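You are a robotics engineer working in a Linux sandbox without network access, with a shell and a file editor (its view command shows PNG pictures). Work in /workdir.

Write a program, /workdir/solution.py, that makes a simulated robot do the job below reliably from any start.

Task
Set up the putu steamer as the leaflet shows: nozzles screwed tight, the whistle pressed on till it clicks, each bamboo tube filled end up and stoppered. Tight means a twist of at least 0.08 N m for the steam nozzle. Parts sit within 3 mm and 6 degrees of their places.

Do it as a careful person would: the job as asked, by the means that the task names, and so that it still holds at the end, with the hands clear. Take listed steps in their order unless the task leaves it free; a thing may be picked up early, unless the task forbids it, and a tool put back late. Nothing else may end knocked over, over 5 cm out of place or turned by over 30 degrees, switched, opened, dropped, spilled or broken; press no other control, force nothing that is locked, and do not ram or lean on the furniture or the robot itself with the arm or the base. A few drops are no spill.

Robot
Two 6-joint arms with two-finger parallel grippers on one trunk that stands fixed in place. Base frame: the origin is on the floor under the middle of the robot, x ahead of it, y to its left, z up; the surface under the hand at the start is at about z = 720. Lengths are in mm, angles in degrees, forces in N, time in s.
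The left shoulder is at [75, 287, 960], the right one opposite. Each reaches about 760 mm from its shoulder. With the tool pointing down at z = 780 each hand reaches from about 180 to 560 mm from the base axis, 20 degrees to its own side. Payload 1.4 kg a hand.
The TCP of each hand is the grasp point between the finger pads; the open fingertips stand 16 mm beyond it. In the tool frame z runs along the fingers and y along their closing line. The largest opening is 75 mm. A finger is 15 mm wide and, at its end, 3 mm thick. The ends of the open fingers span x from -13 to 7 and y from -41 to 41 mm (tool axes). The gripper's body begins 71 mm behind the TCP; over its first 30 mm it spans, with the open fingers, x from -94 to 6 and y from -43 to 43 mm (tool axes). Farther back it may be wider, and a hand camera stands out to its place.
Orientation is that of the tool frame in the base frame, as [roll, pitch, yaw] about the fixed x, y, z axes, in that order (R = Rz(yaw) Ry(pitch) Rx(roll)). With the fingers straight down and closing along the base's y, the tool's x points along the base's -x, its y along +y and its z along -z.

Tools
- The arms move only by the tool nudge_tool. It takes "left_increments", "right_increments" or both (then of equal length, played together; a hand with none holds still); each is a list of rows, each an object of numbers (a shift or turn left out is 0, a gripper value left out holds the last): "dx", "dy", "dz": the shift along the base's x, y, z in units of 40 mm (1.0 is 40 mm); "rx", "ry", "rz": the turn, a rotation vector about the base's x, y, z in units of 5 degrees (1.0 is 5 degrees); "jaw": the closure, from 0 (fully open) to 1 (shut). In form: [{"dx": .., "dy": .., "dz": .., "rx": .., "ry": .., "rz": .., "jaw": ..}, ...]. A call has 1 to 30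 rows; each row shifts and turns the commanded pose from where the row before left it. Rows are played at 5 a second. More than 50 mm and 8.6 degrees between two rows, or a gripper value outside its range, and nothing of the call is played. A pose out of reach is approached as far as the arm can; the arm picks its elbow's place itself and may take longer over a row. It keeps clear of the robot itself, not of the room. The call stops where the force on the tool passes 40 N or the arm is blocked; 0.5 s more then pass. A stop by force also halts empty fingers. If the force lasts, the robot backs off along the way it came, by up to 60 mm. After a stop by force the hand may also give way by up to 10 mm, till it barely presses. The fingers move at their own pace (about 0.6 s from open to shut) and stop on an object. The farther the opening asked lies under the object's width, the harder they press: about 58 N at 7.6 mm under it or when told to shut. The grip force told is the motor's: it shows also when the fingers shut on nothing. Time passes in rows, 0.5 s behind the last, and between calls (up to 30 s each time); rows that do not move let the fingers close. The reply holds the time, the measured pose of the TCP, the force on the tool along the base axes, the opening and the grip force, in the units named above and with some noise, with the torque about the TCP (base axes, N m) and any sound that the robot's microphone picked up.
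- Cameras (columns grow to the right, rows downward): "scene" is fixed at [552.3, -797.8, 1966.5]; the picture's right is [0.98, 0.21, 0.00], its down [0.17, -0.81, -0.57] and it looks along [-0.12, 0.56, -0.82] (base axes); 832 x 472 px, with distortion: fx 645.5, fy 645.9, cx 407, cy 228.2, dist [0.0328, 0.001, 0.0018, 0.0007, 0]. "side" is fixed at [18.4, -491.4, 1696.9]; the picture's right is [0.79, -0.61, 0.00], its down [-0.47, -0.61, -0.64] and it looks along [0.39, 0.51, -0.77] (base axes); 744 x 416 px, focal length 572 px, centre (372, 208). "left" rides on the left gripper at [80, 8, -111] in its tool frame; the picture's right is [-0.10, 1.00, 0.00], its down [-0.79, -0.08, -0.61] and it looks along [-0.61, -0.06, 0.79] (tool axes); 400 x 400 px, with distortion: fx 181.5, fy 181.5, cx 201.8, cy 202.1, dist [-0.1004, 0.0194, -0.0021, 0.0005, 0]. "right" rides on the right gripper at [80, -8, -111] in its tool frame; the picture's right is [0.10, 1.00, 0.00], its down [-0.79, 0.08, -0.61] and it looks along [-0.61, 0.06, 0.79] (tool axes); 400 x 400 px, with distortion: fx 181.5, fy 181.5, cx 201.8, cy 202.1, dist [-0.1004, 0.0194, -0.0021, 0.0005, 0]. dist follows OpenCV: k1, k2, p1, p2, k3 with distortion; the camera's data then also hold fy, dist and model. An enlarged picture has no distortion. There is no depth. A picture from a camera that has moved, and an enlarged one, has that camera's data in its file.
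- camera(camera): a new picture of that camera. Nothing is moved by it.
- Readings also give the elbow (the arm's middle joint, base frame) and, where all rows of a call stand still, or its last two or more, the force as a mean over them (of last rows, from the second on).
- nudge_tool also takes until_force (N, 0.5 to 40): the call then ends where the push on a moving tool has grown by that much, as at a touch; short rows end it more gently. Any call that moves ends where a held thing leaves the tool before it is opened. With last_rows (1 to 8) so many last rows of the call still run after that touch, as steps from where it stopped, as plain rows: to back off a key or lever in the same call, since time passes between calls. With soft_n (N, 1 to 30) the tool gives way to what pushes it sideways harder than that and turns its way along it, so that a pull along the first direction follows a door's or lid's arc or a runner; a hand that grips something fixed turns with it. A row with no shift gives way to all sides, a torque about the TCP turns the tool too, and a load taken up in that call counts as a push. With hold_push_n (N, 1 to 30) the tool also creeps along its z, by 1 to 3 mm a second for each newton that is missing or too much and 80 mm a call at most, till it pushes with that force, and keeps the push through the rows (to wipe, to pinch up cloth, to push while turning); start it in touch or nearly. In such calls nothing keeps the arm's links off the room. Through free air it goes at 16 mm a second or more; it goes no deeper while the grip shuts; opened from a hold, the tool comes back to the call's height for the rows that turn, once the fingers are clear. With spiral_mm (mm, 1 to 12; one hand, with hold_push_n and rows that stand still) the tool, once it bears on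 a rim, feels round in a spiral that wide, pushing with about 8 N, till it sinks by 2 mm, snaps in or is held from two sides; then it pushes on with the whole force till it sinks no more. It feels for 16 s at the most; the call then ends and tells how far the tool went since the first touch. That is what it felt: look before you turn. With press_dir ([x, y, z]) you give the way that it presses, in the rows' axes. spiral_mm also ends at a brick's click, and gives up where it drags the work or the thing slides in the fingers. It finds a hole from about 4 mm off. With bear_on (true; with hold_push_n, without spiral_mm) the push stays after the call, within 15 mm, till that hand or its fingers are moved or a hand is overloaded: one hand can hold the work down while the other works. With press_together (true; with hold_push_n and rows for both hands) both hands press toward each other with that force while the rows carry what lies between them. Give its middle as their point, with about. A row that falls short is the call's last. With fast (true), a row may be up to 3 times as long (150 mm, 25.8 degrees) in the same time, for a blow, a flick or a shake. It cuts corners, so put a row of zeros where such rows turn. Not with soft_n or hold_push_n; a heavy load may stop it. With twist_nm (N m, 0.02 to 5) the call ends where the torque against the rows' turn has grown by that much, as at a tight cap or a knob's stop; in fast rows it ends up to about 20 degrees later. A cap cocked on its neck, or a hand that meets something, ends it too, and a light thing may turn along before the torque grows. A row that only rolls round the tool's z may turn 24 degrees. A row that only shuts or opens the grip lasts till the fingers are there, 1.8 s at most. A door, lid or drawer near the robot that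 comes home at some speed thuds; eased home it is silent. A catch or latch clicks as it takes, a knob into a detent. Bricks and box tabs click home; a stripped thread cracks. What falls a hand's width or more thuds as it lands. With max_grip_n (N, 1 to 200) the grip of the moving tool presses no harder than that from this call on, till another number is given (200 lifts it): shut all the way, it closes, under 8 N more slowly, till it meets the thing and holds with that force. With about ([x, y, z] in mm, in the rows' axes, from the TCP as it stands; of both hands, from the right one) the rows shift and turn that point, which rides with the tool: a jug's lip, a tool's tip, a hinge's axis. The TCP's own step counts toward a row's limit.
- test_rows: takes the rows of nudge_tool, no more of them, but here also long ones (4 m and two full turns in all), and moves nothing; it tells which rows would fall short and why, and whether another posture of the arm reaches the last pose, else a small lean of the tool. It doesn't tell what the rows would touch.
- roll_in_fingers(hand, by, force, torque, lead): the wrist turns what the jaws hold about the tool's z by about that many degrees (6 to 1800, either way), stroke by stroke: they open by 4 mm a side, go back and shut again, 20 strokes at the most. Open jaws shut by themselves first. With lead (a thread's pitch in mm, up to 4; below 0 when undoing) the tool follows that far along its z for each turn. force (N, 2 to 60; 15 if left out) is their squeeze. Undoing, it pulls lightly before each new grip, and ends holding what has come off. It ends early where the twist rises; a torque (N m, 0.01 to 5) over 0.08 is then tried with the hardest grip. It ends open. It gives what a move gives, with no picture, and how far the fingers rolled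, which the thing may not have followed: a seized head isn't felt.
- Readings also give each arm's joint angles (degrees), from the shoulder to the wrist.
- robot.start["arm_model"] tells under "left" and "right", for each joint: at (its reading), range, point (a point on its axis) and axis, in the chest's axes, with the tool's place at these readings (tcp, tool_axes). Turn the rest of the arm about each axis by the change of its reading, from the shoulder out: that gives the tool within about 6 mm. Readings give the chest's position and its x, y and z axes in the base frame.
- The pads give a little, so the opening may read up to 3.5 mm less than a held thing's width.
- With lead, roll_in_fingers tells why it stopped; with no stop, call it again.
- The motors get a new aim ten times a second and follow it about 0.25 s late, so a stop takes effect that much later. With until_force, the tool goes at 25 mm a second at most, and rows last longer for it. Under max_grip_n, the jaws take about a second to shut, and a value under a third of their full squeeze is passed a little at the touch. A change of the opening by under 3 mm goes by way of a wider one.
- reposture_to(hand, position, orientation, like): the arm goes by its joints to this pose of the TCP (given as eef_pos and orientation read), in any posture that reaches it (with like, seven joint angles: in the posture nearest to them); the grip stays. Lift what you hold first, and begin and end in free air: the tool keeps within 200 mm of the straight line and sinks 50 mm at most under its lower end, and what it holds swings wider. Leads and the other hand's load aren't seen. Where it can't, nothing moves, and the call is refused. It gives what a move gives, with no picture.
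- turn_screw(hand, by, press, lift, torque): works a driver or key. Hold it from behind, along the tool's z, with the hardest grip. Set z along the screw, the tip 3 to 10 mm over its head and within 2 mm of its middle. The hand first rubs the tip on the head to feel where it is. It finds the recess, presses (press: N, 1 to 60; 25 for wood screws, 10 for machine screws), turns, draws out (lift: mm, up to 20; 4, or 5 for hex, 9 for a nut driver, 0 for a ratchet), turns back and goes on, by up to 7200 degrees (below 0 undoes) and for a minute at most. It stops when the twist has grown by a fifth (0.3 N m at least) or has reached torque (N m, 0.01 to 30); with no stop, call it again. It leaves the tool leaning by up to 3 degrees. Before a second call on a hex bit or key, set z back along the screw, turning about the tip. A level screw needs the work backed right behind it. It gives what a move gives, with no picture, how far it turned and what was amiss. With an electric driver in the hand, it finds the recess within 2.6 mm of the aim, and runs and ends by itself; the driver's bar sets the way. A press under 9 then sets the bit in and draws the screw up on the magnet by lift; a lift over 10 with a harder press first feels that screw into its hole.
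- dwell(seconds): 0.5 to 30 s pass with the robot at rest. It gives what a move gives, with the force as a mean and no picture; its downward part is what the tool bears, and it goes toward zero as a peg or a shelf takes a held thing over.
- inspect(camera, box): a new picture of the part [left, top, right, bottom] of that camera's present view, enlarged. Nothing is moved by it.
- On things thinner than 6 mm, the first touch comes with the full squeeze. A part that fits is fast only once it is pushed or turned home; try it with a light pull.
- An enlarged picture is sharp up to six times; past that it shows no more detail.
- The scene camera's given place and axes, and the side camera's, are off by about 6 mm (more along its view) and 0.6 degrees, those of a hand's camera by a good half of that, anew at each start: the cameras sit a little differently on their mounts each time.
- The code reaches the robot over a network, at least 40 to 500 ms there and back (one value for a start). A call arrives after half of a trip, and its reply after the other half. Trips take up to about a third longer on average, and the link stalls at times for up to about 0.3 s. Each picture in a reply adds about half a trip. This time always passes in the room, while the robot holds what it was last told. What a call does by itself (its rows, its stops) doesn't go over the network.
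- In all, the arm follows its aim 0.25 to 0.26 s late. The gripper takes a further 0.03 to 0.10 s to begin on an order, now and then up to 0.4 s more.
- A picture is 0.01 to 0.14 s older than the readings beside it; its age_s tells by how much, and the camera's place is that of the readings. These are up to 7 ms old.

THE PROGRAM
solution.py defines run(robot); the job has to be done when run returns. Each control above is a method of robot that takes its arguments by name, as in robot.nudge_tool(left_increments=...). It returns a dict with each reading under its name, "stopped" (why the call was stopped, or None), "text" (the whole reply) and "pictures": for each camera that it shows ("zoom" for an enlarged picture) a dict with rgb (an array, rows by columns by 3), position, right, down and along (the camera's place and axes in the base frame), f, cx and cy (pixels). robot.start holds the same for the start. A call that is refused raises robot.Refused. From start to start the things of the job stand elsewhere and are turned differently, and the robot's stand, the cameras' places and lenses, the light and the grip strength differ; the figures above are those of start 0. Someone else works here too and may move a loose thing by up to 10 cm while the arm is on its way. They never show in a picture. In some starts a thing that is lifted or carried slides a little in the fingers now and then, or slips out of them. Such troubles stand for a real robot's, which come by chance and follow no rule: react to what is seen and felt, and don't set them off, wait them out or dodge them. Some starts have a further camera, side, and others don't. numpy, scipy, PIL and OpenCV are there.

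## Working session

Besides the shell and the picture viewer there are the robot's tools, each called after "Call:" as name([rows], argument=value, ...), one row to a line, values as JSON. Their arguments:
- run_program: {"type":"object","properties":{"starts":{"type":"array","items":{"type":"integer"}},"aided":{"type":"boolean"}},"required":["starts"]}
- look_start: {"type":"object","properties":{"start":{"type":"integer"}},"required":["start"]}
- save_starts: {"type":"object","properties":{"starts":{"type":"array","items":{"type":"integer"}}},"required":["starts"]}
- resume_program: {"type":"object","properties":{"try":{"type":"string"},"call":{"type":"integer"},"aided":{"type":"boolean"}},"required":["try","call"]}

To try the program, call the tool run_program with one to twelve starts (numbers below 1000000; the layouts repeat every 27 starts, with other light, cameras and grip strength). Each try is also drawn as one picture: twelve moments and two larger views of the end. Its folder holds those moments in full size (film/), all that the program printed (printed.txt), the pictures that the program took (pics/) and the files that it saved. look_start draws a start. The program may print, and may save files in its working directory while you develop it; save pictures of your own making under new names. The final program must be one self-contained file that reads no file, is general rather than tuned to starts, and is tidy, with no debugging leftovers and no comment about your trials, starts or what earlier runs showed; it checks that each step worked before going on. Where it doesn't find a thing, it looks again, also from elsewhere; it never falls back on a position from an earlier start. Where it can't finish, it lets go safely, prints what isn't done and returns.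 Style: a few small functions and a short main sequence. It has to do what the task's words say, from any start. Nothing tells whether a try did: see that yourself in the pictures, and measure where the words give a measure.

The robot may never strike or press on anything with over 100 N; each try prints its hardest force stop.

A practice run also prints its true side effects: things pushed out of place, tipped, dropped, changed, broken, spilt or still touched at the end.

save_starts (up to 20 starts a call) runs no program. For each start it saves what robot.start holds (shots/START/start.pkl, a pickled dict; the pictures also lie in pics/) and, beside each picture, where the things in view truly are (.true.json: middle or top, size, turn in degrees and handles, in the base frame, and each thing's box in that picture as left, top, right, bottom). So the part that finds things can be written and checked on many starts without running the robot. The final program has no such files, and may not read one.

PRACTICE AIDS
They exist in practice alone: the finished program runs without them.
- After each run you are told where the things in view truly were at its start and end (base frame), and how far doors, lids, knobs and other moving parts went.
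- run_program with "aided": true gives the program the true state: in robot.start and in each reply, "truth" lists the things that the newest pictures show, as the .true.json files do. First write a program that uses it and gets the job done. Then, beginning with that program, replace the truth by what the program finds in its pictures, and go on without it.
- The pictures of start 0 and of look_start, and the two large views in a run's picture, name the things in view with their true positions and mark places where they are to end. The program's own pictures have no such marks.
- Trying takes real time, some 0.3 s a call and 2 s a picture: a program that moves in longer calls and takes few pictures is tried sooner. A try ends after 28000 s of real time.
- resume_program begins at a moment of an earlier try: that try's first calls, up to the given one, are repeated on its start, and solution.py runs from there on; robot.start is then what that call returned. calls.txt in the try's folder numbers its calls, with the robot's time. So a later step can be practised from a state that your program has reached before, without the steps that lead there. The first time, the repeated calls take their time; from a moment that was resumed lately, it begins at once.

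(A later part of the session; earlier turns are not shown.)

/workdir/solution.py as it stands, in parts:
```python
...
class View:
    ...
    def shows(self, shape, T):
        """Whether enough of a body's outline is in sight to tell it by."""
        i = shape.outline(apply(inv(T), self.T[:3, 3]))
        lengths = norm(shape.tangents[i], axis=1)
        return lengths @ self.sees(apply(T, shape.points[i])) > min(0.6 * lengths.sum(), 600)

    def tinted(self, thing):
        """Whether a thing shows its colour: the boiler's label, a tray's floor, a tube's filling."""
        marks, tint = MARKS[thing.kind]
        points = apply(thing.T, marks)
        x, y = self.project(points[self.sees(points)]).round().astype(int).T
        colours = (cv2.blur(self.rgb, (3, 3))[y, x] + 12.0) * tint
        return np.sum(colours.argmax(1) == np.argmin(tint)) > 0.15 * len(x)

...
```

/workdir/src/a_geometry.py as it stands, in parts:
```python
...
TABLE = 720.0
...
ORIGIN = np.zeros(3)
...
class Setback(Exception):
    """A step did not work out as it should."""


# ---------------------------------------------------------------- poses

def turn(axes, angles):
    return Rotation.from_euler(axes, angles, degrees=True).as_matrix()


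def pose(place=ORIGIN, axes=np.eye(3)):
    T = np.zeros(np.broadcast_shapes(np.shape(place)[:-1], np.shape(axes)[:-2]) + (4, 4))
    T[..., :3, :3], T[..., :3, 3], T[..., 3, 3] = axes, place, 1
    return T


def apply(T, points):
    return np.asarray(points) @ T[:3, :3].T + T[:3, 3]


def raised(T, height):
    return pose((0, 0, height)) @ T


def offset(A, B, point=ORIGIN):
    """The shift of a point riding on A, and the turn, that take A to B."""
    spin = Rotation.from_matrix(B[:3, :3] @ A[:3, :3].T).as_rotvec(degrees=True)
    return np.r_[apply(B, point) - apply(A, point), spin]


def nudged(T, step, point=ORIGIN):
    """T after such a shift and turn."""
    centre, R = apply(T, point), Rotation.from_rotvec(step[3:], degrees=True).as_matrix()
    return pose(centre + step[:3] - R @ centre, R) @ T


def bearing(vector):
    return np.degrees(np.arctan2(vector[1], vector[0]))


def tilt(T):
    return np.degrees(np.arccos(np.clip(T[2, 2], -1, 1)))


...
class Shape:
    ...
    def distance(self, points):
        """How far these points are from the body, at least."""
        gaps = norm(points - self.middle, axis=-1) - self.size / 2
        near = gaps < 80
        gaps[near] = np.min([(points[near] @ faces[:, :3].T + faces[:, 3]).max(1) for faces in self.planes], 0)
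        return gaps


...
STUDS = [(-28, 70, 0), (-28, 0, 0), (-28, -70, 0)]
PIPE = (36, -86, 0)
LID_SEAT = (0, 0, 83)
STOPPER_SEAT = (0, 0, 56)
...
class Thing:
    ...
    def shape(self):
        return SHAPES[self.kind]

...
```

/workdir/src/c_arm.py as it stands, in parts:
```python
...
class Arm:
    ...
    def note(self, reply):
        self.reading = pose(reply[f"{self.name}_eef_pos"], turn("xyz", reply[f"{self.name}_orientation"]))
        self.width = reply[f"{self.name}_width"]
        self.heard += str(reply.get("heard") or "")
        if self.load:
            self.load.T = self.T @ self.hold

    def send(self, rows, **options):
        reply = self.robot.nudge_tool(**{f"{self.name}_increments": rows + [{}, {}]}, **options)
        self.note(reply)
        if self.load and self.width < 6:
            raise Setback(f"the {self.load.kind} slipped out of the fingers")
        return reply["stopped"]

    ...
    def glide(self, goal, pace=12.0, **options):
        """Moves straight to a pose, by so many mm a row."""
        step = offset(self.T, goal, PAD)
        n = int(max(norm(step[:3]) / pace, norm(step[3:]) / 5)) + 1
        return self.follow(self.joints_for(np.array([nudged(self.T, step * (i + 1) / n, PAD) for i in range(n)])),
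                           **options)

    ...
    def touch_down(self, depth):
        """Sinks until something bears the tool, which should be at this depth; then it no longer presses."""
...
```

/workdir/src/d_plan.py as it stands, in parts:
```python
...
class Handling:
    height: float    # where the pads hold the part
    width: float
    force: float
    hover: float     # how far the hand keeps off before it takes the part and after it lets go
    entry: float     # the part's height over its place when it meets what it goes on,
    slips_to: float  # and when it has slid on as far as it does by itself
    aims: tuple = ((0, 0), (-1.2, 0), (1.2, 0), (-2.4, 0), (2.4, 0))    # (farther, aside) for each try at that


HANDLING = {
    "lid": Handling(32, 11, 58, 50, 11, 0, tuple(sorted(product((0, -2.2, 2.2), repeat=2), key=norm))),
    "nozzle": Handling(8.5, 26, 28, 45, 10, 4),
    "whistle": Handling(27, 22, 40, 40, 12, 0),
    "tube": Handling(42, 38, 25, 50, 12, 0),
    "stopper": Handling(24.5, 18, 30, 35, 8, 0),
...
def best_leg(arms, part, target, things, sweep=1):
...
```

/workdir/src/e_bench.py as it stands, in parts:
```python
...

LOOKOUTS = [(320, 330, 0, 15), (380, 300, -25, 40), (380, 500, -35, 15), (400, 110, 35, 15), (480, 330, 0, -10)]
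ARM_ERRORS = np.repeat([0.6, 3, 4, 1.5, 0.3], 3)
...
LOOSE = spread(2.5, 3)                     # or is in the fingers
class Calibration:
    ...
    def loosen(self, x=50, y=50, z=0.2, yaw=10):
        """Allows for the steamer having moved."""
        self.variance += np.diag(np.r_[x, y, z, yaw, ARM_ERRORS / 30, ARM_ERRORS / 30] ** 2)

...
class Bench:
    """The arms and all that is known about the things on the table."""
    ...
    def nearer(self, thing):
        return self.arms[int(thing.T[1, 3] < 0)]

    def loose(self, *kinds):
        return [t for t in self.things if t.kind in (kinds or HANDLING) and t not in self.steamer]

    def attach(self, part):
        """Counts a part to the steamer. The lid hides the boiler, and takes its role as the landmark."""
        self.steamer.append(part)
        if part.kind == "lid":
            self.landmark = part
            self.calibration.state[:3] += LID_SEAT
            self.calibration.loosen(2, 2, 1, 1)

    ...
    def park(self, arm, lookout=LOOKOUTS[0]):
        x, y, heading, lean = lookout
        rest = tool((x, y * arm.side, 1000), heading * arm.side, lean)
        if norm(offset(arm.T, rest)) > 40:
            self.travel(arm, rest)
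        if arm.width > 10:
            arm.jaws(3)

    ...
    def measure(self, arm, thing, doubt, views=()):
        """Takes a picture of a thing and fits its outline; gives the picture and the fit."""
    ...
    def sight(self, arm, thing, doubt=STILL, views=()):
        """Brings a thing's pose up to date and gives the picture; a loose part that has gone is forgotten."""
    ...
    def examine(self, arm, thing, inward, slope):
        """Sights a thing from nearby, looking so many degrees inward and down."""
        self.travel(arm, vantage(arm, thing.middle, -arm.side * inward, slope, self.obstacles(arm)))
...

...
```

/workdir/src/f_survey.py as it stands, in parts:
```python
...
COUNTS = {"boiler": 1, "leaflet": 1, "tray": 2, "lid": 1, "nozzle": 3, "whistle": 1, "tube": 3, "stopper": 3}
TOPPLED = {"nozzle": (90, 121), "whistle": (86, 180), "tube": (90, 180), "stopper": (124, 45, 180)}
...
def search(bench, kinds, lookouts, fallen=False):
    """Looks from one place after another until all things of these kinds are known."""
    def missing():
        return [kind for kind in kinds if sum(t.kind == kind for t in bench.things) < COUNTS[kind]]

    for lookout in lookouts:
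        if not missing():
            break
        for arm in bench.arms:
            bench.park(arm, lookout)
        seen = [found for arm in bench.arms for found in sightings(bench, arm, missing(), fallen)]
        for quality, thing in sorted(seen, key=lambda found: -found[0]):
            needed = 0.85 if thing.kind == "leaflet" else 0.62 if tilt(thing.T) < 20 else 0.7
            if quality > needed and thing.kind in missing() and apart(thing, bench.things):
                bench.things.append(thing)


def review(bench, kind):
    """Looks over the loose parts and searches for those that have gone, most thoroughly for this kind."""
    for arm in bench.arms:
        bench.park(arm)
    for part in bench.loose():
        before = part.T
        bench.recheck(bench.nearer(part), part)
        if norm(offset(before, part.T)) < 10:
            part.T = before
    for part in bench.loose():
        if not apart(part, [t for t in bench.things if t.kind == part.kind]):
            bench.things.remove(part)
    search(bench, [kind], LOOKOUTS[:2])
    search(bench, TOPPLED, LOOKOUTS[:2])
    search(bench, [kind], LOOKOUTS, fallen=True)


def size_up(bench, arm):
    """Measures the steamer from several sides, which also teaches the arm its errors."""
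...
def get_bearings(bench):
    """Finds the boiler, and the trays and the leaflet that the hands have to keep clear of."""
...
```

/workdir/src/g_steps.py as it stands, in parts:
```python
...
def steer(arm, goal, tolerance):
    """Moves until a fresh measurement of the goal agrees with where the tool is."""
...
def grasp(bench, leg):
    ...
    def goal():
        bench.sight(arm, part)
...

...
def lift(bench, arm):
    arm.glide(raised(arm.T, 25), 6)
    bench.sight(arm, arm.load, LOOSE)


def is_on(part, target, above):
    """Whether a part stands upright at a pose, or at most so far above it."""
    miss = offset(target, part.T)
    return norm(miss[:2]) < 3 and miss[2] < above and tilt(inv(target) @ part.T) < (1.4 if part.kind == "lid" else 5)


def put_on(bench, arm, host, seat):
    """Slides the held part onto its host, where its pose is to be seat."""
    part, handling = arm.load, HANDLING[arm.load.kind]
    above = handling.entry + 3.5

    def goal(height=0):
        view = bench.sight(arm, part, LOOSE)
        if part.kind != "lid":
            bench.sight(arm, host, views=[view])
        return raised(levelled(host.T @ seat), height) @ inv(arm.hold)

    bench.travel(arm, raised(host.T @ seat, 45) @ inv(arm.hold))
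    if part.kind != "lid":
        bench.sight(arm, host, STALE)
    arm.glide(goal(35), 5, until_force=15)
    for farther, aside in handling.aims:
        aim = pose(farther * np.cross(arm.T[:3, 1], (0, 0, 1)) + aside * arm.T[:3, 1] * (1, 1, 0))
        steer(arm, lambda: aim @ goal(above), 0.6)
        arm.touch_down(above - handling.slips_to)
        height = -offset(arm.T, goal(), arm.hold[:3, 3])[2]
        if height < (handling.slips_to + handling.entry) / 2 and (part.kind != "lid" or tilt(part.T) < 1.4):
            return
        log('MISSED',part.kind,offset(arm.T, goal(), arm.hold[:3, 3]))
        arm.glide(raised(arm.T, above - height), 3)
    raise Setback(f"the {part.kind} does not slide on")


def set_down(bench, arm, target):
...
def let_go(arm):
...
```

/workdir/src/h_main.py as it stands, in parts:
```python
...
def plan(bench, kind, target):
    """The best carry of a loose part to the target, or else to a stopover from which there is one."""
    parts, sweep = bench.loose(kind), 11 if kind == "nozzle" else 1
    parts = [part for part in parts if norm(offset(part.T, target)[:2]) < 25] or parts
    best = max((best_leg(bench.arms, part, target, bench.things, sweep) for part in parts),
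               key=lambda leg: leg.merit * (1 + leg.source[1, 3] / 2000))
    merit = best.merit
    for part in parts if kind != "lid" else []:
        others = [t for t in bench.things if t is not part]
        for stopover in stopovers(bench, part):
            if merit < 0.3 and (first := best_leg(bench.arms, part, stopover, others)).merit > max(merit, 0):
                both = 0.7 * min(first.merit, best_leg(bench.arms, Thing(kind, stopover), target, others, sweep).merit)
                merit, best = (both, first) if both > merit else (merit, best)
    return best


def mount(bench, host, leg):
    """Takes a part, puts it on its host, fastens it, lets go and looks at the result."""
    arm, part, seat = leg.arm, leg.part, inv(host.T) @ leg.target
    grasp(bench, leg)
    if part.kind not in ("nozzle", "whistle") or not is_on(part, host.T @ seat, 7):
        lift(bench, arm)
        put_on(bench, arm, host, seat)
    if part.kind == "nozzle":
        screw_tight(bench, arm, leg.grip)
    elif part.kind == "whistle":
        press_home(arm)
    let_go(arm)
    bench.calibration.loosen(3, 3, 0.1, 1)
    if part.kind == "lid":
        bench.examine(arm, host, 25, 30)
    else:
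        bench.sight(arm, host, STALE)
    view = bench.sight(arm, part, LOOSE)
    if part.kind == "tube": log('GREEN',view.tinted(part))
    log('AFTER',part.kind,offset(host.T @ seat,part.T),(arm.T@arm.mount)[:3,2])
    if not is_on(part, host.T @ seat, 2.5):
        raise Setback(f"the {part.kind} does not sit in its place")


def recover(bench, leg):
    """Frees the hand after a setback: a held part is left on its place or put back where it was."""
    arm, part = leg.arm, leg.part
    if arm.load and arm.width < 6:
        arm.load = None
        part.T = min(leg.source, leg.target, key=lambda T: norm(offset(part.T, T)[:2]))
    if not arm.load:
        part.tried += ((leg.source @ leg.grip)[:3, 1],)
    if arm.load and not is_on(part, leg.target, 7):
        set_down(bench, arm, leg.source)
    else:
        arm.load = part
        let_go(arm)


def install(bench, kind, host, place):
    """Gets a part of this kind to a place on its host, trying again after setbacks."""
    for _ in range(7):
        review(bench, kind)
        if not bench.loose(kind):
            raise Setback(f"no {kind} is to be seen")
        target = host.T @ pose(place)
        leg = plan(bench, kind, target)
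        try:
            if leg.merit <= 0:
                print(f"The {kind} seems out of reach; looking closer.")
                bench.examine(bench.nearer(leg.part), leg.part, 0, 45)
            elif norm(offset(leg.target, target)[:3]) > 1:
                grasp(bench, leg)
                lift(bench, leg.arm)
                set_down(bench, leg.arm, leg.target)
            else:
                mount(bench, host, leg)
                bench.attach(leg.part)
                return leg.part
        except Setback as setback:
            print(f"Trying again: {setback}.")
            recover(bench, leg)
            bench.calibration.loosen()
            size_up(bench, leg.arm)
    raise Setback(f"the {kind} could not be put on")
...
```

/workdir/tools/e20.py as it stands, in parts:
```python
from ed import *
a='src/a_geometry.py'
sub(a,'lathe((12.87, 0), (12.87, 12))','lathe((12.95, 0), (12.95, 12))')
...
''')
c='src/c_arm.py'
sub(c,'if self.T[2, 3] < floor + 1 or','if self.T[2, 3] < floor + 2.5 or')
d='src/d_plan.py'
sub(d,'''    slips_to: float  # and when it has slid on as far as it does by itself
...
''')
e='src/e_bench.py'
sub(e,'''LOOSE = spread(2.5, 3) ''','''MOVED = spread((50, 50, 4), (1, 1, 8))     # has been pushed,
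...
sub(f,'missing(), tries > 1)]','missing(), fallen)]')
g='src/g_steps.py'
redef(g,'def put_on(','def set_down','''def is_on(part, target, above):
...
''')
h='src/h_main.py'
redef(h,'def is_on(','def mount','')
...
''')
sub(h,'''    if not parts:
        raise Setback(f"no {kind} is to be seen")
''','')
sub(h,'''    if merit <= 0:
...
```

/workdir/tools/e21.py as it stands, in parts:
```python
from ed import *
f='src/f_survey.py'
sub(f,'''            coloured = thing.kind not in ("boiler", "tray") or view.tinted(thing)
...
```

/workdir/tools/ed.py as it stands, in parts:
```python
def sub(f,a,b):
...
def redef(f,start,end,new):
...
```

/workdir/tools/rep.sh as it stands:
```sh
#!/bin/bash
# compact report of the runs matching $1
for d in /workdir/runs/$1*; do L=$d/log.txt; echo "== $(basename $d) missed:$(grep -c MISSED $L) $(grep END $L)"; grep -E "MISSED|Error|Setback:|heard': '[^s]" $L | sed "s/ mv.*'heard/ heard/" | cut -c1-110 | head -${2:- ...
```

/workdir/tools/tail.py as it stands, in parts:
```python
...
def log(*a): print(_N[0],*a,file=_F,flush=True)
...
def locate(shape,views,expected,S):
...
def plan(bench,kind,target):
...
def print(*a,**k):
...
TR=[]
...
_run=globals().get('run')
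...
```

```bash
cd /workdir; tools/rep.sh 020 14; grep -B2 STATE runs/020_start63/log.txt | grep -v "see\|--" | cut -c1-200; grep -h -E "AFTER|GREEN" runs/020_start5*/log.txt | cut -c1-100 | awk '{printf "%s | ", $0} NR%2==0{print ""}'
```

```text
== 020_start57 missed:0 1378 END cpu 486.59991184
== 020_start58 missed:5 1057 END cpu 203.825459198
211 MISSED lid [ 0.8 -2.2 -4.3 -2.1  0.2 -1. ]
231 MISSED lid [ 3.8 -0.8 -4.5 -0.5 -3.6  0. ]
244 MISSED lid [ 0.6 -3.4 -4.3 -2.1  0.2 -0.7]
257 MISSED lid [-0.3 -3.6 -4.3 -2.   0.1 -0.8]
743 MISSED whistle [  0.6   0.5 -10.7   0.1  -0.6   0.4]
== 020_start59 missed:3 1157 END cpu 221.811952962
266 MISSED nozzle [ 0.3 -0.3 -9.5 -0.  -0.2 -0.1]
598 MISSED nozzle [-0.4 -0.3 -9.5  0.  -0.7  0.2]
774 MISSED whistle [ -0.1   0.3 -11.3   0.2  -0.5   0.1]
== 020_start63 missed:0 58 END cpu 5.289162284
<run_path>.Setback: the nozzle slipped out of the fingers
37   mv l n3 [0 0 0 0 0 0] max_g=58 -> [419.7 352.3 743.7] F[-0.8 -0.2  2.2] M[0.01, 0.01, -0.06] w24.2 g56.9 t60 
38 STATE gripped 24.2 [('am nozzle', [419.0, 352.0, 738.0], 0), ('putu tray', [507.0, 502.0, 726.0], 0)]
39   mv l n6 [ 0.  0. 15.  0.  0.  0.] until=20 -> [418.1 351.1 755.5] F[ 1.   0.1 -5.5] M[-0.08, -0.01, -0.02] w24.2 g56.7 t63 
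40 STATE (15, 0) 24.2 [('am nozzle', [417.0, 351.0, 749.0], 1), ('putu tray', [505.0, 501.0, 732.0], 2)]
41   mv l n4 [4.1 1.  3.7 0.3 9.6 0.1] until=20 -> [424.6 351.7 764.4] F[-4.3 -1.   1.7] M[0.01, -0.7, -0.07] w23.9 g56.3 t65 
42 STATE (15, 10) 23.9 [('am nozzle', [424.0, 351.0, 758.0], 8), ('putu tray', [509.0, 502.0, 736.0], 7)]
43   mv l n5 [-0.2  0.9 -5.4  0.1 11.  -0.1] until=20 -> [426.4 350.7 760.7] F[-5.1 -0.7  4.3] M[-0.07, -1.07, -0.14] w25.3 g57.9 t67 
44 STATE (15, 20) 25.3 [('am nozzle', [424.0, 351.0, 755.0], 8), ('putu tray', [509.0, 502.0, 735.0], 6)]
45   mv l n5 [ 0.3  2.1 -2.4  1.4 10.2  0. ] until=20 -> [431.7 352.3 753.1] F[-3.5 -1.3  2. ] M[-0.14, -0.88, -0.03] w23.5 g57.1 t70 
46 STATE (15, 30) 23.5 [('am nozzle', [425.0, 352.0, 743.0], 4), ('putu tray', [510.0, 503.0, 729.0], 2)]
47   mv l n8 [-12.2   0.1   5.7  -0.1 -28.8  -0.3] until=20 -> [407.3 356.4 756.6] F[ 2.6  0.2 -4.8] M[0.0, 0.36, -0.17] w20.0 g48.8 t72 
48 STATE (15, 0) 20.0 [('am nozzle', [403.0, 356.0, 742.0], 1), ('putu tray', [496.0, 503.0, 728.0], 1)]
49   mv l n8 [  9.8  -4.1 -16.5  -1.9 -15.2   0.6] until=20 -> [404.7 355.2 754.5] F[-1.8  0.   2.2] M[0.05, 0.06, 0.02] w14.0 g51.4 t74 {'stopped': 'row 5 (left hand): the force on the tool changed b
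50 STATE (-3, -12) 14.0 [('am nozzle', [404.0, 355.0, 738.0], 1), ('putu tray', [497.0, 503.0, 726.0], 0)]
51   mv l n8 [  9.8  -2.8 -17.8  -0.9 -22.4  -0.3] until=20 -> [403.3 354.5 754.9] F[-1.4 -0.6  3.3] M[0.01, 0.06, -0.01] w13.6 g49.4 t76 {'stopped': 'row 4 (left hand): the force on the tool changed 
52 STATE (-5, -25) 13.6 [('am nozzle', [404.0, 355.0, 738.0], 1), ('putu tray', [497.0, 503.0, 726.0], 0)]
53   mv l n7 [16.7 -2.3  8.9 -1.2  7.4  0.2] until=20 -> [416.  351.9 761.2] F[-2.6 -0.4 -2.3] M[0.03, 0.05, 0.01] w12.7 g43.9 t79 
54 STATE (20, 0) 12.7 [('am nozzle', [414.0, 352.0, 742.0], 1), ('putu tray', [502.0, 502.0, 728.0], 1)]
57 lost
57 STATE (20, 35) 12.2 [('am nozzle', [428.0, 351.0, 738.0], 1), ('putu tray', [511.0, 503.0, 726.0], 0)]
207 AFTER lid [ 0.3  0.5 -1.1 -0.1  0.7 -0.3] [ 0.7 -0.7  0. ] | 396 AFTER nozzle [-0.   0.2 -0.4 -0.3  0.8 -0.9] [ 0.8  0.5 -0.4] | 
585 AFTER nozzle [-1.3  0.4  0.3 -0.3  0.5 -0. ] [ 0.8  0.5 -0.4] | 767 AFTER nozzle [-0.9 -0.8  0.8 -0.1  0.8  1. ] [ 0.9  0.4 -0.1] | 
1109 AFTER whistle [ 0.3  0.   0.1 -0.1  0.2 -1. ] [0.9 0.4 0.1] | 1165 GREEN True | 
1165 AFTER tube [ 1.3 -0.2 -0.1 -0.   0.4  1.6] [ 0.9 -0.3 -0.1] | 1205 GREEN True | 
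1205 AFTER tube [ 1.   0.1  0.4  0.1 -0.2  0.5] [ 0.5  0.9 -0. ] | 1251 GREEN True | 
1251 AFTER tube [-1.5 -0.6  2.  -0.2  0.  -1.8] [ 0.7  0.6 -0.2] | 1293 AFTER stopper [-0.  -0.6  0.3 -0.1  0.4  0.5] [ 0.9 -0.2 -0.4] | 
1334 AFTER stopper [-0.1  0.4  0.3 -0.1  0.2 -0.6] [ 0.8  0.7 -0. ] | 1376 AFTER stopper [ 1.  -0.  -0.1 -0.1  0.3 -0.3] [ 0.8  0.6 -0.1] | 
272 AFTER lid [ 0.9 -0.9 -0.6 -0.2  0.5 -0.3] [ 0.5 -0.8  0. ] | 415 AFTER nozzle [-0.9 -0.4  0.4  0.   0.6  0.6] [ 0.9  0.4 -0.4] | 
563 AFTER nozzle [-0.6  0.   0.2 -0.3  0.9  1.1] [ 1.   0.2 -0.2] | 686 AFTER nozzle [-0.3 -0.3  0.3 -0.6  0.   0.2] [ 0.2  0.9 -0.3] | 
766 AFTER whistle [-0.6 -0.8  0.1 -0.7  1.  -0.2] [ 0.9  0.4 -0.4] | 806 GREEN True | 
806 AFTER tube [-0.7  1.2  0.2  0.2 -0.5 -0.3] [ 0.6  0.7 -0.4] | 859 GREEN True | 
859 AFTER tube [ 0.2  1.   0.4  0.  -0.3  0.6] [ 0.7  0.6 -0.4] | 910 GREEN True | 
910 AFTER tube [-1.2  0.9  0.7 -0.1 -0.2  1.2] [ 0.8  0.5 -0.4] | 958 AFTER stopper [-0.1  0.3  0.6 -0.4  0.3 -0.4] [ 0.6  0.7 -0.4] | 
1007 AFTER stopper [ 0.2 -0.7  0.  -0.  -0.4 -0.3] [ 0.7  0.6 -0.4] | 1055 AFTER stopper [ 0.5 -0.1  0.5  0.1  0.1 -0.1] [ 0.9  0.5 -0.1] | 
216 AFTER lid [ 2.6 -0.5 -1.9 -0.1  1.3 -0.3] [ 0.9 -0.5  0. ] | 374 AFTER nozzle [-1.  -0.3  0.4 -0.2  0.5 -0.8] [ 0.9  0.5 -0.1] | 
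546 AFTER nozzle [-1.1 -0.   0.5 -0.2  0.5 -2.2] [ 1.   0.2 -0.1] | 727 AFTER nozzle [-0.4 -0.7  0.5 -0.6  0.   0.5] [ 0.2  1.  -0.2] | 
804 AFTER whistle [-1.2 -0.9  0.8 -0.4  0.7 -0.8] [ 0.9  0.3 -0.1] | 859 GREEN True | 
859 AFTER tube [-0.3 -0.3  0.6 -0.1 -0.5 -0.2] [ 0.8 -0.4 -0.3] | 914 GREEN True | 
914 AFTER tube [ 1.1  0.1  0.3  0.2 -0.2 -0.8] [ 0.8  0.5 -0.1] | 965 GREEN True | 
965 AFTER tube [ 0.4 -0.8  1.4 -0.3  0.2 -0.1] [ 0.8  0.5 -0.3] | 1013 AFTER stopper [ 0.2 -0.2  0.3  0.1 -0.1  0.2] [0.6 0.8 0. ] | 
1067 AFTER stopper [ 0.4 -0.2  0.4 -0.2  0.4  0.4] [ 0.8  0.6 -0.1] | 1155 AFTER stopper [ 1.1  0.2 -0.2  0.2 -0.1  1.1] [ 0.8  0.5 -0.2] | 
```

```bash
cd /workdir; for r in 57 58 59; do echo == $r; grep -E "SEEN|PLAN|PRINT" runs/020_start$r/log.txt | cut -c1-150 | head -48; done | grep -v "PLAN tube\|PLAN stopper"
```

```text
== 57
16 SEEN l bo0.75(21)
24 SEEN r [bo0.57]
51 SEEN l tr0.94(2)
59 SEEN r tr0.72(4)
67 SEEN l le0.96(-1) le0.48(-1)
74 SEEN r le0.94(-1) le0.47(-1)
84 SEEN l li0.81(2)
92 SEEN r [li0.50] [li0.46]
111 SEEN l tu0.87(0) no0.85(4) no0.84(4) tu0.64(3) st0.73(4)
145 SEEN r tu0.93(4) tu0.94(3) tu0.94(2) st0.87(4) tu0.68(4) tu0.70(3) tu0.69(2) no0.83(4) st0.88(4) st0.84(3) st0.57(10)
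161 SEEN l no0.73(6)
174 SEEN r
174 PLAN lid left lean 25 merit 0.75 [493.7 470.2 736.7] [566.1 102.8 802.9]
229 SEEN l
241 SEEN r
255 SEEN l
269 SEEN r
269 PLAN nozzle left lean 30 merit 0.70 [429.7 147.7 717.6] [540.  173.9 803. ]
417 SEEN l
429 SEEN r
443 SEEN l
455 SEEN r
455 PLAN nozzle left lean 30 merit 0.98 [438.2  91.6 720.9] [536.5 105.9 804.7]
605 SEEN l
617 SEEN r
631 SEEN l
644 SEEN r
644 PLAN nozzle left lean 47 merit 0.11 [731.2 346.3 717.3] [534.2  34.8 804.3]
788 SEEN l
800 SEEN r
814 SEEN l
826 SEEN r
841 SEEN l
854 SEEN r
868 SEEN l
880 SEEN r
905 SEEN l [wh0.46]
927 SEEN r [wh0.56] [wh0.47]
946 SEEN l
965 SEEN r
983 SEEN l
1007 SEEN r [wh0.54] [wh0.50] [wh0.51] [wh0.56] [wh0.48]
1033 SEEN l [wh0.53] [wh0.48] [wh0.51]
1057 SEEN r wh0.86(8) wh0.56(13) [wh0.52] [wh0.48] [wh0.48]
1057 PLAN whistle right lean 55 merit 0.47 [ 577.2 -340.4  719. ] [594.5  14.5 804.9]
== 58
19 SEEN l bo0.81(10)
26 SEEN r bo0.86(29) [bo0.53]
53 SEEN l tr0.88(6)
60 SEEN r tr0.84(5)
67 SEEN l le0.92(-1)
73 SEEN r le0.97(-1)
83 SEEN l li0.78(4) [li0.46] [li0.55]
89 SEEN r [li0.51]
108 SEEN l no0.88(3) no0.89(2) no0.81(4)
142 SEEN r tu0.93(2) tu0.92(2) tu0.92(1) tu0.71(2) tu0.71(2) tu0.66(1) st0.80(3) st0.79(4) wh0.84(8) no0.81(3) [st0.47] wh0.46(6) st0.49(11)
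156 SEEN l
171 SEEN r st0.80(4) [st0.51]
171 PLAN lid left lean 33 merit 0.77 [498.9 219.7 735.5] [525.5 -57.7 803.1]
283 PLAN nozzle left lean 30 merit 0.94 [337.6 202.8 720.6] [504.9  14.7 803.4]
425 PLAN nozzle left lean 40 merit 0.86 [304.6 124.5 721.4] [496.1 -55.9 803.9]
572 PLAN nozzle right lean 35 merit 0.67 [407.4   8.5 717.4] [ 488.3 -126.1  804.5]
695 PLAN whistle right lean 30 merit 0.99 [ 570.7 -527.1  719.2] [ 551.6 -145.5  803.4]
1055 PRINT The steamer is set up.
== 59
19 SEEN l bo0.82(26)
27 SEEN r bo0.81(11) [bo0.47]
55 SEEN l [tr0.93]
62 SEEN r tr0.93(5) [tr0.66]
71 SEEN l le0.98(-1) le0.47(-1)
76 SEEN r le0.97(-1)
86 SEEN l li0.68(2) [li0.52] [li0.49]
94 SEEN r [li0.48] [li0.52]
113 SEEN l no0.90(2) no0.90(2) no0.88(2)
147 SEEN r tu0.95(2) tu0.93(3) tu0.69(2) st0.82(5) wh0.87(7) st0.85(4) tu0.70(3) no0.81(4) st0.88(4) st0.54(8) st0.51(10) st0.52(9)
164 SEEN l
178 SEEN r tu0.93(3) tu0.71(3)
178 PLAN lid left lean 52 merit 0.75 [608.  359.4 733.9] [615.5  -1.7 803.1]
227 PLAN nozzle left lean 47 merit 0.87 [427.2 227.  720.2] [592.2  69.5 803.1]
384 PLAN nozzle left lean 47 merit 0.50 [480.8 231.4 719.8] [586.3  -1.5 804.1]
555 PLAN nozzle right lean 40 merit 0.74 [463.7 100.8 718.3] [582.8 -69.4 804.2]
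735 PLAN whistle right lean 45 merit 0.94 [ 563.5 -413.5  719.8] [645.6 -90.1 803.4]
1074 PRINT Trying again: the stopper is not where it was.
1100 SEEN l
1114 SEEN r [st0.85] [st0.53]
1155 PRINT The steamer is set up.
```

```bash
cd /workdir; cat > tools/slides.py <<'E'
import re,glob,numpy as np,sys
num=lambda s:np.array(re.findall(r'-?\d+\.?\d*',s),float)
for d in sorted(sum([glob.glob(f'/workdir/runs/{a}*') for a in sys.argv[1:]],[])):
    held=False;kind=None;out=[];prev='';n=0
    for l in open(d+'/log.txt'):
        if 'PLAN' in l: kind=l.split()[2]; n+=1
        if ' mv ' in l:
            g=float(re.search(r' g(\d+\.\d)',l).group(1)); held=g>8; prev=l
            if 'left the tool' in l: out.append(f"{l.split()[0]}:{kind}:OUT")
        elif held and f'see {kind}' in l and 'stopped' not in prev and 'hold_' not in prev:
            v=num(l.split(' d[')[1].split(']')[0])
            if np.linalg.norm(v[:3])>2.5 or np.linalg.norm(v[3:5])>4: out.append(f"{l.split()[0]}:{kind}:{v[:5].tolist()}")
    print(d[-11:],n,*out[:5])
E
python3 tools/slides.py 01[5-9] 020
```

```text
/015_start8 5 292:tube:[4.5, -1.0, -1.3, -0.2, -0.8] 303:tube:[-2.8, -2.0, 0.7, -0.2, 0.4] 312:tube:[2.8, 1.8, -1.3, 0.4, -0.7] 315:tube:[-2.7, -2.6, 0.7, -0.4, 0.6]
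016_start28 0
016_start30 0
016_start33 0
016_start34 0
016_start36 0
016_start39 0
017_start30 6
017_start33 8 404:lid:[1.8, -0.2, -4.1, 0.4, -4.2] 507:lid:[3.2, -0.4, -5.7, 0.3, -7.8] 725:lid:[2.0, -0.4, -4.1, 0.4, -4.4] 828:lid:[1.6, -0.0, -3.4, 0.4, -3.3]
017_start34 12
017_start36 9 292:nozzle:OUT 357:nozzle:OUT 391:nozzle:OUT 448:nozzle:OUT 506:nozzle:OUT
018_start34 2
018_start39 2
019_start29 13
019_start30 3
019_start31 0
019_start32 8 676:lid:[-1.5, 2.7, -1.8, 0.5, -4.1] 679:lid:[1.9, 0.2, -2.9, -0.7, -5.2] 794:lid:[-1.5, 2.7, -1.3, 1.0, -4.8] 911:lid:[-1.6, 1.3, -1.9, 0.8, -5.0]
019_start33 12 191:lid:[1.3, -0.1, -2.2, 0.1, -3.8]
019_start36 14 429:lid:[1.2, -0.2, -2.5, -0.2, -0.5] 511:lid:[-1.7, 0.4, 2.0, 0.9, 0.1] 531:lid:[-1.6, 0.6, 2.0, 0.7, -0.0] 533:lid:[1.3, -0.2, -2.4, -0.2, -0.2] 953:nozzle:[4.8, -0.1, -0.2, 0.3, 2.3]
020_start57 11
020_start58 11
020_start59 12
020_start63 0 58:None:OUT
```

```bash
cd /workdir; for d in runs/01[5-9]* runs/020*; do echo -n "$(basename $d): "; grep -E "mv . n7 \[ *-?0\.[0-9 ] +-?0\.[0-9 ] +2[45]\." $d/log.txt | grep -v " w11" | sed -E 's/.*F\[[^]]* (-?[0-9.]+) *\] M.*/\1/' | tr '\n' ' '; echo; done | grep -v ": $"
```

```text
015_start8: -2.1 -1.3 
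017_start34: -1.6 -2.2 -1.5 -1.8 -2.3 -1.4 -1.6 -1.6 -1.7 -1.9 
017_start36: -1.5 0.2 7. -2.6 -2.7 -3.4 
019_start29: -2.3 -1.8 -2. -1.7 -1.7 -1.9 -2.1 -1.9 -1.9 -1.8 -1.3 -1.6 
019_start30: -2. -1.8 
019_start33: -1.2 -1.5 -2. -1.4 -2. -2.2 -1.9 -1.3 -1. -1.5 
019_start36: -1.7 -1.9 -3.8 -3.8 -3.9 
020_start57: -2. -2. -1.4 -1.1 -1.9 -1.6 -1.9 -1.8 -1.9 
020_start58: -2.2 -2.2 -2.3 -1.3 -1.6 -1.9 -1.7 -1.5 -1.5 -1.7 
020_start59: -2.1 -2.3 -2. -1.9 -1.7 -2. -1.7 -2. -1.8 -1.4 
```

```bash
cd /workdir/tools; cat > e22.py <<'E'
from ed import *
a='src/a_geometry.py'
sub(a,'''    """A step did not work out as it should."""
''','''    """A step did not work out as it should."""


class Impasse(Exception):
    """The job cannot go on."""
''')
sub(a,'''def tilt(T):''','''def flat(vector):
    """The level direction in which a vector points."""
    return turn("z", bearing(vector))[:, 0]


def tilt(T):''')
c='src/c_arm.py'
sub(c,'''        self.width = reply[f"{self.name}_width"]
''','''        self.width, self.weight = reply[f"{self.name}_width"], -reply[f"{self.name}_contact_force"][2]
''')
sub(c,'''        reply = self.robot.nudge_tool(**{f"{self.name}_increments": rows + [{}, {}]}, **options)
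''','''        try:
            reply = self.robot.nudge_tool(**{f"{self.name}_increments": rows + [{}, {}]}, **options)
        except self.robot.Refused as refusal:
            raise Setback(f"a move of the {self.name} arm was refused") from refusal
''')
d='src/d_plan.py'
sub(d,'((0, 0), (-1.2, 0), (1.2, 0), (-2.4, 0), (2.4, 0))    # (farther, aside) for each try at that','((-0.8, 0), (-2, 0), (0.4, 0), (-3.2, 0), (1.6, 0))    # (farther, aside) for each try')
sub(d,'product((0, -2.2, 2.2), repeat=2)','product((0, -3, 3), repeat=2)')
e='src/e_bench.py'
f='src/f_survey.py'
sub(e,'[(320, 330, 0, 15), (380, 300, -25, 40), (380, 500, -35, 15), (400, 110, 35, 15), (480, 330, 0, -10)]','[(320, 330, 0, 15), (380, 300, -25, 40), (400, 110, 35, 15), (380, 500, -35, 15), (480, 330, 0, -10)]')
sub(f,'''    search(bench, [kind], LOOKOUTS[:2])
    search(bench, TOPPLED, LOOKOUTS[:2])
''','''    search(bench, ["lid"], LOOKOUTS[:3])
    search(bench, TOPPLED, LOOKOUTS)
''')
sub(f,'''    for arm in bench.arms:
        bench.park(arm)
    for part in bench.loose():
        before''','''    for part in bench.loose():
        before''')
g='src/g_steps.py'
sub(g,'''    arm.glide(raised(arm.T, 25), 6)
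    bench.sight(arm, arm.load, LOOSE)
''','''    """Lifts the held part, but puts it back if it is caught on a tray's rim and takes the tray along."""
    part = arm.load
    on_rim = any(tray.shape.distance(apply(inv(tray.T), [part.T[:3, 3]])) < 7 for tray in bench.loose("tray"))
    arm.glide(raised(arm.T, 25), 6)
    if on_rim and part.kind != "lid" and arm.weight > 3:
        arm.touch_down(25)
        let_go(arm)
        raise Impasse(f"a {part.kind} is jammed on the rim of a tray")
    bench.sight(arm, part, LOOSE)
''')
sub(g,'''    return norm(miss[:2]) < 3 and miss[2] < above and tilt(inv(target) @ part.T) < (1.4 if part.kind == "lid" else 5)
''','''    return norm(miss[:2]) < (4 if part.kind == "lid" else 3) and miss[2] < above and not tipped(part)


def tipped(part):
    return tilt(part.T) > (1.4 if part.kind == "lid" else 5)


def filled_end_up(view, tube):
    """Whether a standing tube shows its filling, or else has its ring toward the bottom."""
    upended = nudged(tube.T, np.r_[ORIGIN, 180, 0, 0], tube.shape.middle)
    right, wrong = (locate(tube.shape, [view], T, LOOSE)[1] for T in (tube.T, upended))
    return view.tinted(tube) or right > wrong
''')
redef(g,'    for farther, aside in handling.aims:','    raise Setback(f"the {part.kind} does not slide on")','''    aims = [farther * flat(np.cross(arm.T[:3, 1], (0, 0, 1))) + aside * flat(arm.T[:3, 1])
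            for farther, aside in handling.aims]
    for i in range(len(aims)):
        steer(arm, lambda: pose(aims[i]) @ goal(above), 0.6)
        arm.touch_down(above - handling.slips_to)
        height = -offset(arm.T, goal(), arm.hold[:3, 3])[2]
        if part.kind == "lid" and tipped(part):
            aims.insert(i + 1, aims[i] + 1.8 * flat(part.T[:3, 2]))    # toward the side that has dropped in
        elif height < (handling.slips_to + handling.entry) / 2:
            return
        log('MISSED',part.kind,offset(host.T @ seat,part.T),aims[i])
        arm.glide(raised(arm.T, above - height), 3)
''')
h='src/h_main.py'
sub(h,'''    if part.kind == "tube": log('GREEN',view.tinted(part))
''','''    if part.kind == "tube" and not filled_end_up(view, part):
        bench.things.remove(part)
        raise Setback("the tube's filled end is not up")
''')
redef(h,'def recover(',None,'''def recover(bench, leg):
    """Frees the hand after a setback: a held part is left on its place or put back where it was."""
    arm, part = leg.arm, leg.part
    if arm.load and arm.width < 6:
        arm.load = None
        part.T = min(leg.source, leg.target, key=lambda T: norm(offset(part.T, T)[:2]))
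    if not arm.load:
        part.tried += ((leg.source @ leg.grip)[:3, 1],)
    if arm.load and not is_on(part, leg.target, 7):
        set_down(bench, arm, leg.source)
    else:
        arm.load = part
        let_go(arm)
    bench.calibration.loosen()
    size_up(bench, arm)


def stand_clear(bench):
    """Takes both hands away, lowering first what they may still hold."""
    for arm in bench.arms:
        with suppress(Setback):
            if arm.load and arm.width > 6:
                arm.touch_down(arm.load.T[2, 3] - TABLE)
        with suppress(Setback):
            if arm.load:
                let_go(arm)
            bench.park(arm)


def install(bench, kind, host, place):
    """Gets a part of this kind to a place on its host, unless one is there, trying again after setbacks."""
    for part in bench.steamer:
        if part.kind == kind and norm(offset(part.T, host.T @ pose(place))[:3]) < 20:
            return part
    for _ in range(7):
        stand_clear(bench)
        review(bench, kind)
        target = host.T @ pose(place)
        leg = plan(bench, kind, target)
        try:
            if leg.merit <= 0:
                print(f"The {kind} seems out of reach; looking closer.")
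                bench.examine(bench.nearer(leg.part), leg.part, 0, 45)
            elif norm(offset(leg.target, target)[:3]) > 1:
                grasp(bench, leg)
                lift(bench, leg.arm)
                set_down(bench, leg.arm, leg.target)
            else:
                mount(bench, host, leg)
                bench.attach(leg.part)
                return leg.part
        except Setback as setback:
            print(f"Trying again: {setback}.")
            with suppress(Setback):
                recover(bench, leg)
    raise Impasse(f"a {kind} could not be put on")


def assemble(bench):
    """The leaflet's steps in their order."""
    lid = install(bench, "lid", bench.steamer[0], LID_SEAT)
    for stud in STUDS:
        install(bench, "nozzle", lid, stud)
    install(bench, "whistle", lid, PIPE)
    tubes = [install(bench, "tube", lid, stud) for stud in STUDS]
    for tube in tubes:
        install(bench, "stopper", tube, STOPPER_SEAT)


def look_over(bench):
    """Looks at the whole steamer; a part that has come off counts as loose again."""
    stand_clear(bench)
    arm = bench.nearer(bench.landmark)
    bench.examine(arm, bench.landmark, 10, 30)
    for part in [part for part in bench.steamer if part.kind in ("whistle", "tube", "stopper")]:
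        view, T, quality, _ = bench.measure(arm, part, LOOSE)
        log('FINAL',part.kind,round(quality,2),offset(part.T,T),view.shows(part.shape, part.T))
        if view.shows(part.shape, part.T) and (quality < 0.4 or tilt(T) > 6):
            bench.steamer.remove(part)


def left_to_do(bench):
    return [kind for kind in HANDLING for _ in range(COUNTS[kind] - sum(t.kind == kind for t in bench.steamer))]


def run(robot):
    bench = Bench(robot)
    try:
        get_bearings(bench)
        for _ in range(3):
            if left_to_do(bench):
                assemble(bench)
                look_over(bench)
    except (Setback, Impasse) as reason:
        print(f"Stopping: {reason}.")
    stand_clear(bench)
    print("Not put on: " + ", ".join(left_to_do(bench)) if left_to_do(bench) else "The steamer is set up.")
''')
sub(h,'''    best = max((best_leg(bench.arms''','''    if not parts:
        raise Impasse(f"no loose {kind} is to be seen")
    best = max((best_leg(bench.arms''')
E
python3 e22.py; cat > x6.py <<'E'

def experiment(robot):
    x=[t for t in TR if t.kind=='boiler'][0].T[1,3]
    todo=['nozzle','tube'] if x>50 else ['lid','whistle','stopper']
    class Dropper:
        start=robot.start; Refused=robot.Refused; last={}
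        def inspect(s,**k): return robot.inspect(**k)
        def nudge_tool(s,**k):
            h='left' if 'left_increments' in k else 'right'; key=h+'_increments'; rows=k[key]
            f=sys._getframe(1); load=f.f_locals['self'].load
            if load and load.kind in todo and len(k)==1 and len(rows)>9:
                todo.remove(load.kind); robot.nudge_tool(**{key:rows[:len(rows)//3]}); log('DROP',load.kind)
                robot.nudge_tool(**{key:[{'jaw':0.3},{},{}]}); robot.nudge_tool(**{key:[{'jaw':0.3},{},{}]}); robot.nudge_tool(**{key:[{'jaw':1},{},{}]},max_grip_n=200); return robot.nudge_tool(**{key:[{'jaw':1},{},{}]})
            return robot.nudge_tool(**k)
    global assemble
    def assemble(bench):
        lid = install(bench, "lid", bench.steamer[0], LID_SEAT)
        if 'nozzle' in todo: install(bench,'nozzle',lid,STUDS[1])
        else: install(bench, "whistle", lid, PIPE)
        t=install(bench,'tube',lid,STUDS[1]); install(bench,'stopper',t,STOPPER_SEAT)
    _run(Dropper())
E
./build.sh | tail -3; cd ..; cat src/*.py tools/tail.py tools/x6.py > solution.py; python3 -m pyflakes solution.py 2>&1 | head -5
```

```text
Stopping: a nozzle could not be put on.
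Not put on: nozzle, nozzle, nozzle, whistle, tube, tube, tube, stopper, stopper, stopper
['410 PRINT Trying again: the nozzle does not sit in its place.', '423 PRINT Stopping: a nozzle could not be put on.', '423 PRINT Not put on: nozzle, nozzle, nozzle, whistle, tube, tube, tube, stopper, stopper, stopper', '423 END cpu 11.186312534']
python3.13: No module named pyflakes
```

Call:
run_program(starts=[37,38], aided=true)

```text
start 37: the program ran to its end; ended at 1511 s after 1099 calls; force stops 0; side effects: none; picture: runs/021_start37/film.png
truly, at the start (base frame, mm): putu boiler middle [527.0, 143.0, 760.0], turned -89.0 degrees; boiler lid middle [493.0, 499.0, 750.0], turned -90.0 degrees; bamboo tube middle [530.0, -83.0, 756.0], turned -94.0 degrees; wooden stopper middle [438.0, -86.0, 740.0], turned 173.0 degrees; bamboo tube middle [525.0, -161.0, 756.0], turned -94.0 degrees; wooden stopper middle [445.0, -155.0, 740.0], turned -94.0 degrees; bamboo tube middle [521.0, -259.0, 756.0], turned -168.0 degrees; wooden stopper middle [415.0, -270.0, 740.0], turned 135.0 degrees; steam nozzle middle [691.0, 415.0, 733.0], turned 150.0 degrees; steam nozzle middle [302.0, 287.0, 733.0], turned 163.0 degrees; steam nozzle middle [389.0, 113.0, 733.0], turned -128.0 degrees; steam whistle middle [271.0, -186.0, 738.0], turned 102.0 degrees; red putu tray middle [493.0, 454.0, 726.0], turned -90.0 degrees; steamer leaflet middle [728.0, 100.0, 853.0], turned -91.0 degrees; red bamboo tray middle [488.0, -191.0, 726.0], turned -94.0 degrees
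truly, at the end (base frame, mm): putu boiler middle [526.0, 143.0, 760.0], turned -89.0 degrees; boiler lid middle [527.0, 144.0, 818.0], turned -89.0 degrees; bamboo tube middle [564.0, -71.0, 743.0], turned -1.0 degrees; wooden stopper middle [500.0, 144.0, 875.0], turned -160.0 degrees; bamboo tube middle [500.0, 144.0, 835.0], turned -53.0 degrees; wooden stopper middle [445.0, -155.0, 740.0], turned -94.0 degrees; bamboo tube middle [521.0, -259.0, 756.0], turned -168.0 degrees; wooden stopper middle [415.0, -270.0, 740.0], turned 135.0 degrees; steam nozzle middle [691.0, 415.0, 733.0], turned 150.0 degrees; steam nozzle middle [499.0, 143.0, 816.0], turned -91.0 degrees; steam nozzle middle [389.0, 113.0, 733.0], turned -128.0 degrees; steam whistle middle [565.0, 58.0, 821.0], turned 41.0 degrees; red putu tray middle [493.0, 454.0, 726.0], turned -90.0 degrees; red bamboo tray middle [488.0, -191.0, 726.0], turned -94.0 degrees
Trying again: the lid slipped out of the fingers.
Trying again: the nozzle slipped out of the fingers.
Trying again: the nozzle is not where it was.
Trying again: the tube slipped out of the fingers.
Not put on: nozzle, nozzle, tube, tube, stopper, stopper

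start 38: the program ran to its end; ended at 623 s after 315 calls; force stops 0; side effects: none; picture: runs/021_start38/film.png
truly, at the start (base frame, mm): putu boiler middle [574.0, -2.0, 760.0], turned -96.0 degrees; boiler lid middle [558.0, 349.0, 750.0], turned -90.0 degrees; bamboo tube middle [389.0, -191.0, 752.0], turned 117.0 degrees; wooden stopper middle [494.0, -166.0, 740.0], turned -74.0 degrees; bamboo tube middle [577.0, -284.0, 756.0], turned -90.0 degrees; wooden stopper middle [505.0, -294.0, 740.0], turned 10.0 degrees; bamboo tube middle [556.0, -404.0, 756.0], turned 49.0 degrees; wooden stopper middle [497.0, -362.0, 740.0], turned -90.0 degrees; steam nozzle middle [399.0, -38.0, 733.0], turned -76.0 degrees; steam nozzle middle [403.0, 9.0, 733.0], turned -179.0 degrees; steam nozzle middle [369.0, 179.0, 733.0], turned 160.0 degrees; steam whistle middle [316.0, -275.0, 738.0], turned -158.0 degrees
truly, at the end (base frame, mm): putu boiler middle [574.0, -2.0, 760.0], turned -96.0 degrees; boiler lid middle [660.0, 349.0, 755.0], turned -90.0 degrees; bamboo tube middle [389.0, -191.0, 752.0], turned 117.0 degrees; wooden stopper middle [494.0, -166.0, 740.0], turned -74.0 degrees; bamboo tube middle [577.0, -284.0, 756.0], turned -90.0 degrees; wooden stopper middle [505.0, -294.0, 740.0], turned 10.0 degrees; bamboo tube middle [556.0, -404.0, 756.0], turned 49.0 degrees; wooden stopper middle [497.0, -362.0, 740.0], turned -90.0 degrees; steam nozzle middle [399.0, -38.0, 733.0], turned -76.0 degrees; steam nozzle middle [403.0, 9.0, 733.0], turned -179.0 degrees; steam nozzle middle [369.0, 179.0, 733.0], turned 160.0 degrees; steam whistle middle [316.0, -275.0, 738.0], turned -158.0 degrees; red bamboo tray middle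 [543.0, -316.0, 726.0], turned -90.0 degrees; red putu tray middle [558.0, 304.0, 726.0], turned -90.0 degrees
Trying again: the lid slipped out of the fingers.
The lid seems out of reach; looking closer.
The lid seems out of reach; looking closer.
The lid seems out of reach; looking closer.
The lid seems out of reach; looking closer.
The lid seems out of reach; looking closer.
The lid seems out of reach; looking closer.
Stopping: a lid could not be put on.
Not put on: lid, nozzle, nozzle, nozzle, whistle, tube, tube, tube, stopper, stopper, stopper
```

```bash
cd /workdir; for r in 37 38; do echo == $r; grep -E "SEEN . .|PLAN|PRINT|DROP|MISSED|FINAL|END|Error" runs/021_start$r/log.txt | awk '/PLAN/{f=1} f' | cut -c1-150 | head -50; done
```

```text
== 37
150 PLAN lid left lean 25 merit 0.77 [492.6 500.9 737.9] [528.1 142.9 803.1]
169 PRINT Trying again: the lid slipped out of the fingers.
203 SEEN l [li0.75] [li0.51]
211 SEEN r [li0.56] [li0.49] [li0.48]
211 PLAN lid left lean 52 merit 0.72 [570.4 516.9 743. ] [528.5 143.6 803.1]
254 PLAN nozzle left lean 30 merit 0.90 [302.  290.4 720.5] [497.1 145.5 801.9]
273 DROP nozzle
277 PRINT Trying again: the nozzle slipped out of the fingers.
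459 SEEN l [no0.54] [no0.87] [no0.59] [no0.55] [no0.47] [no0.56]
483 SEEN r no0.82(6) [no0.51] [no0.52] [no0.51] [no0.49]
483 PLAN nozzle left lean 65 merit 0.84 [340.3 261.3 734.8] [499.7 143.4 803.4]
487 PRINT Trying again: the nozzle is not where it was.
523 SEEN l [no0.90]
535 PLAN nozzle left lean 30 merit 0.91 [304.  356.3 721.7] [499.5 143.5 803.6]
678 PLAN tube left lean 40 merit 0.91 [527.7 -85.9 721.7] [500.4 141.6 804. ]
697 DROP tube
701 PRINT Trying again: the tube slipped out of the fingers.
889 SEEN l [tu0.68] [tu0.55]
913 SEEN r [tu0.51] [tu0.84] [tu0.68] [tu0.45]
913 PLAN tube right lean 45 merit 0.87 [ 526.3 -162.9  728.3] [500.  142.6 803.6]
975 PLAN stopper left lean 30 merit 0.87 [ 422.8 -113.9  719.3] [501.4 144.1 860. ]
1022 FINAL tube 0.82 [ 0.   0.5 -0.5 -0.2 -0.1  0.2] False
1023 FINAL stopper 0.8 [-0.   1.   0.3  0.3 -0.1  0. ] False
1031 PLAN whistle right lean 40 merit 0.86 [ 268.7 -186.8  720.2] [564.6  56.7 803.1]
1090 FINAL tube 0.82 [ 0.2  0.4 -0.4 -0.5 -0.1  0.3] False
1091 FINAL stopper 0.75 [0.2 1.1 0.3 0.4 0.  0. ] False
1092 FINAL whistle 0.88 [ 0.6  0.3 -0.3  1.9 -1.2  0.1] True
1096 FINAL tube 0.8 [ 0.   0.5 -0.4 -0.4 -0.1  0.3] False
1097 FINAL stopper 0.86 [ 0.   1.   0.2  0.4 -0.   0.1] False
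1098 FINAL whistle 0.89 [ 0.4  0.3 -0.3  1.8 -1.1  0. ] True
1099 PRINT Not put on: nozzle, nozzle, tube, tube, stopper, stopper
1099 END cpu 530.804028971
== 38
169 PLAN lid left lean 42 merit 0.76 [557.7 351.4 734.5] [575.4  -2.9 803. ]
187 DROP lid
191 PRINT Trying again: the lid slipped out of the fingers.
223 SEEN l [li0.51] [li0.52]
231 SEEN r [li0.48]
241 SEEN l [li0.59] [li0.50]
248 SEEN r [li0.46] [li0.50] [li0.65]
248 PLAN lid right lean 41 merit -0.21 [ 805.5 -107.8  730.8] [575.3  -3.4 803. ]
248 PRINT The lid seems out of reach; looking closer.
261 PLAN lid right lean 41 merit -0.21 [ 806.6 -115.8  732. ] [575.3  -3.4 803. ]
261 PRINT The lid seems out of reach; looking closer.
274 PLAN lid right lean 41 merit -0.21 [ 809.2 -114.6  732.6] [575.3  -3.4 803. ]
274 PRINT The lid seems out of reach; looking closer.
286 PLAN lid right lean 41 merit -0.21 [ 808.8 -115.6  732.8] [575.3  -3.4 803. ]
286 PRINT The lid seems out of reach; looking closer.
299 PLAN lid right lean 41 merit -0.21 [ 808.5 -114.8  732.6] [575.3  -3.4 803. ]
299 PRINT The lid seems out of reach; looking closer.
312 PLAN lid right lean 41 merit -0.21 [ 807.9 -115.   732.2] [575.3  -3.4 803. ]
312 PRINT The lid seems out of reach; looking closer.
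314 PRINT Stopping: a lid could not be put on.
315 PRINT Not put on: lid, nozzle, nozzle, nozzle, whistle, tube, tube, tube, stopper, stopper, stopper
315 END cpu 302.237810863
```

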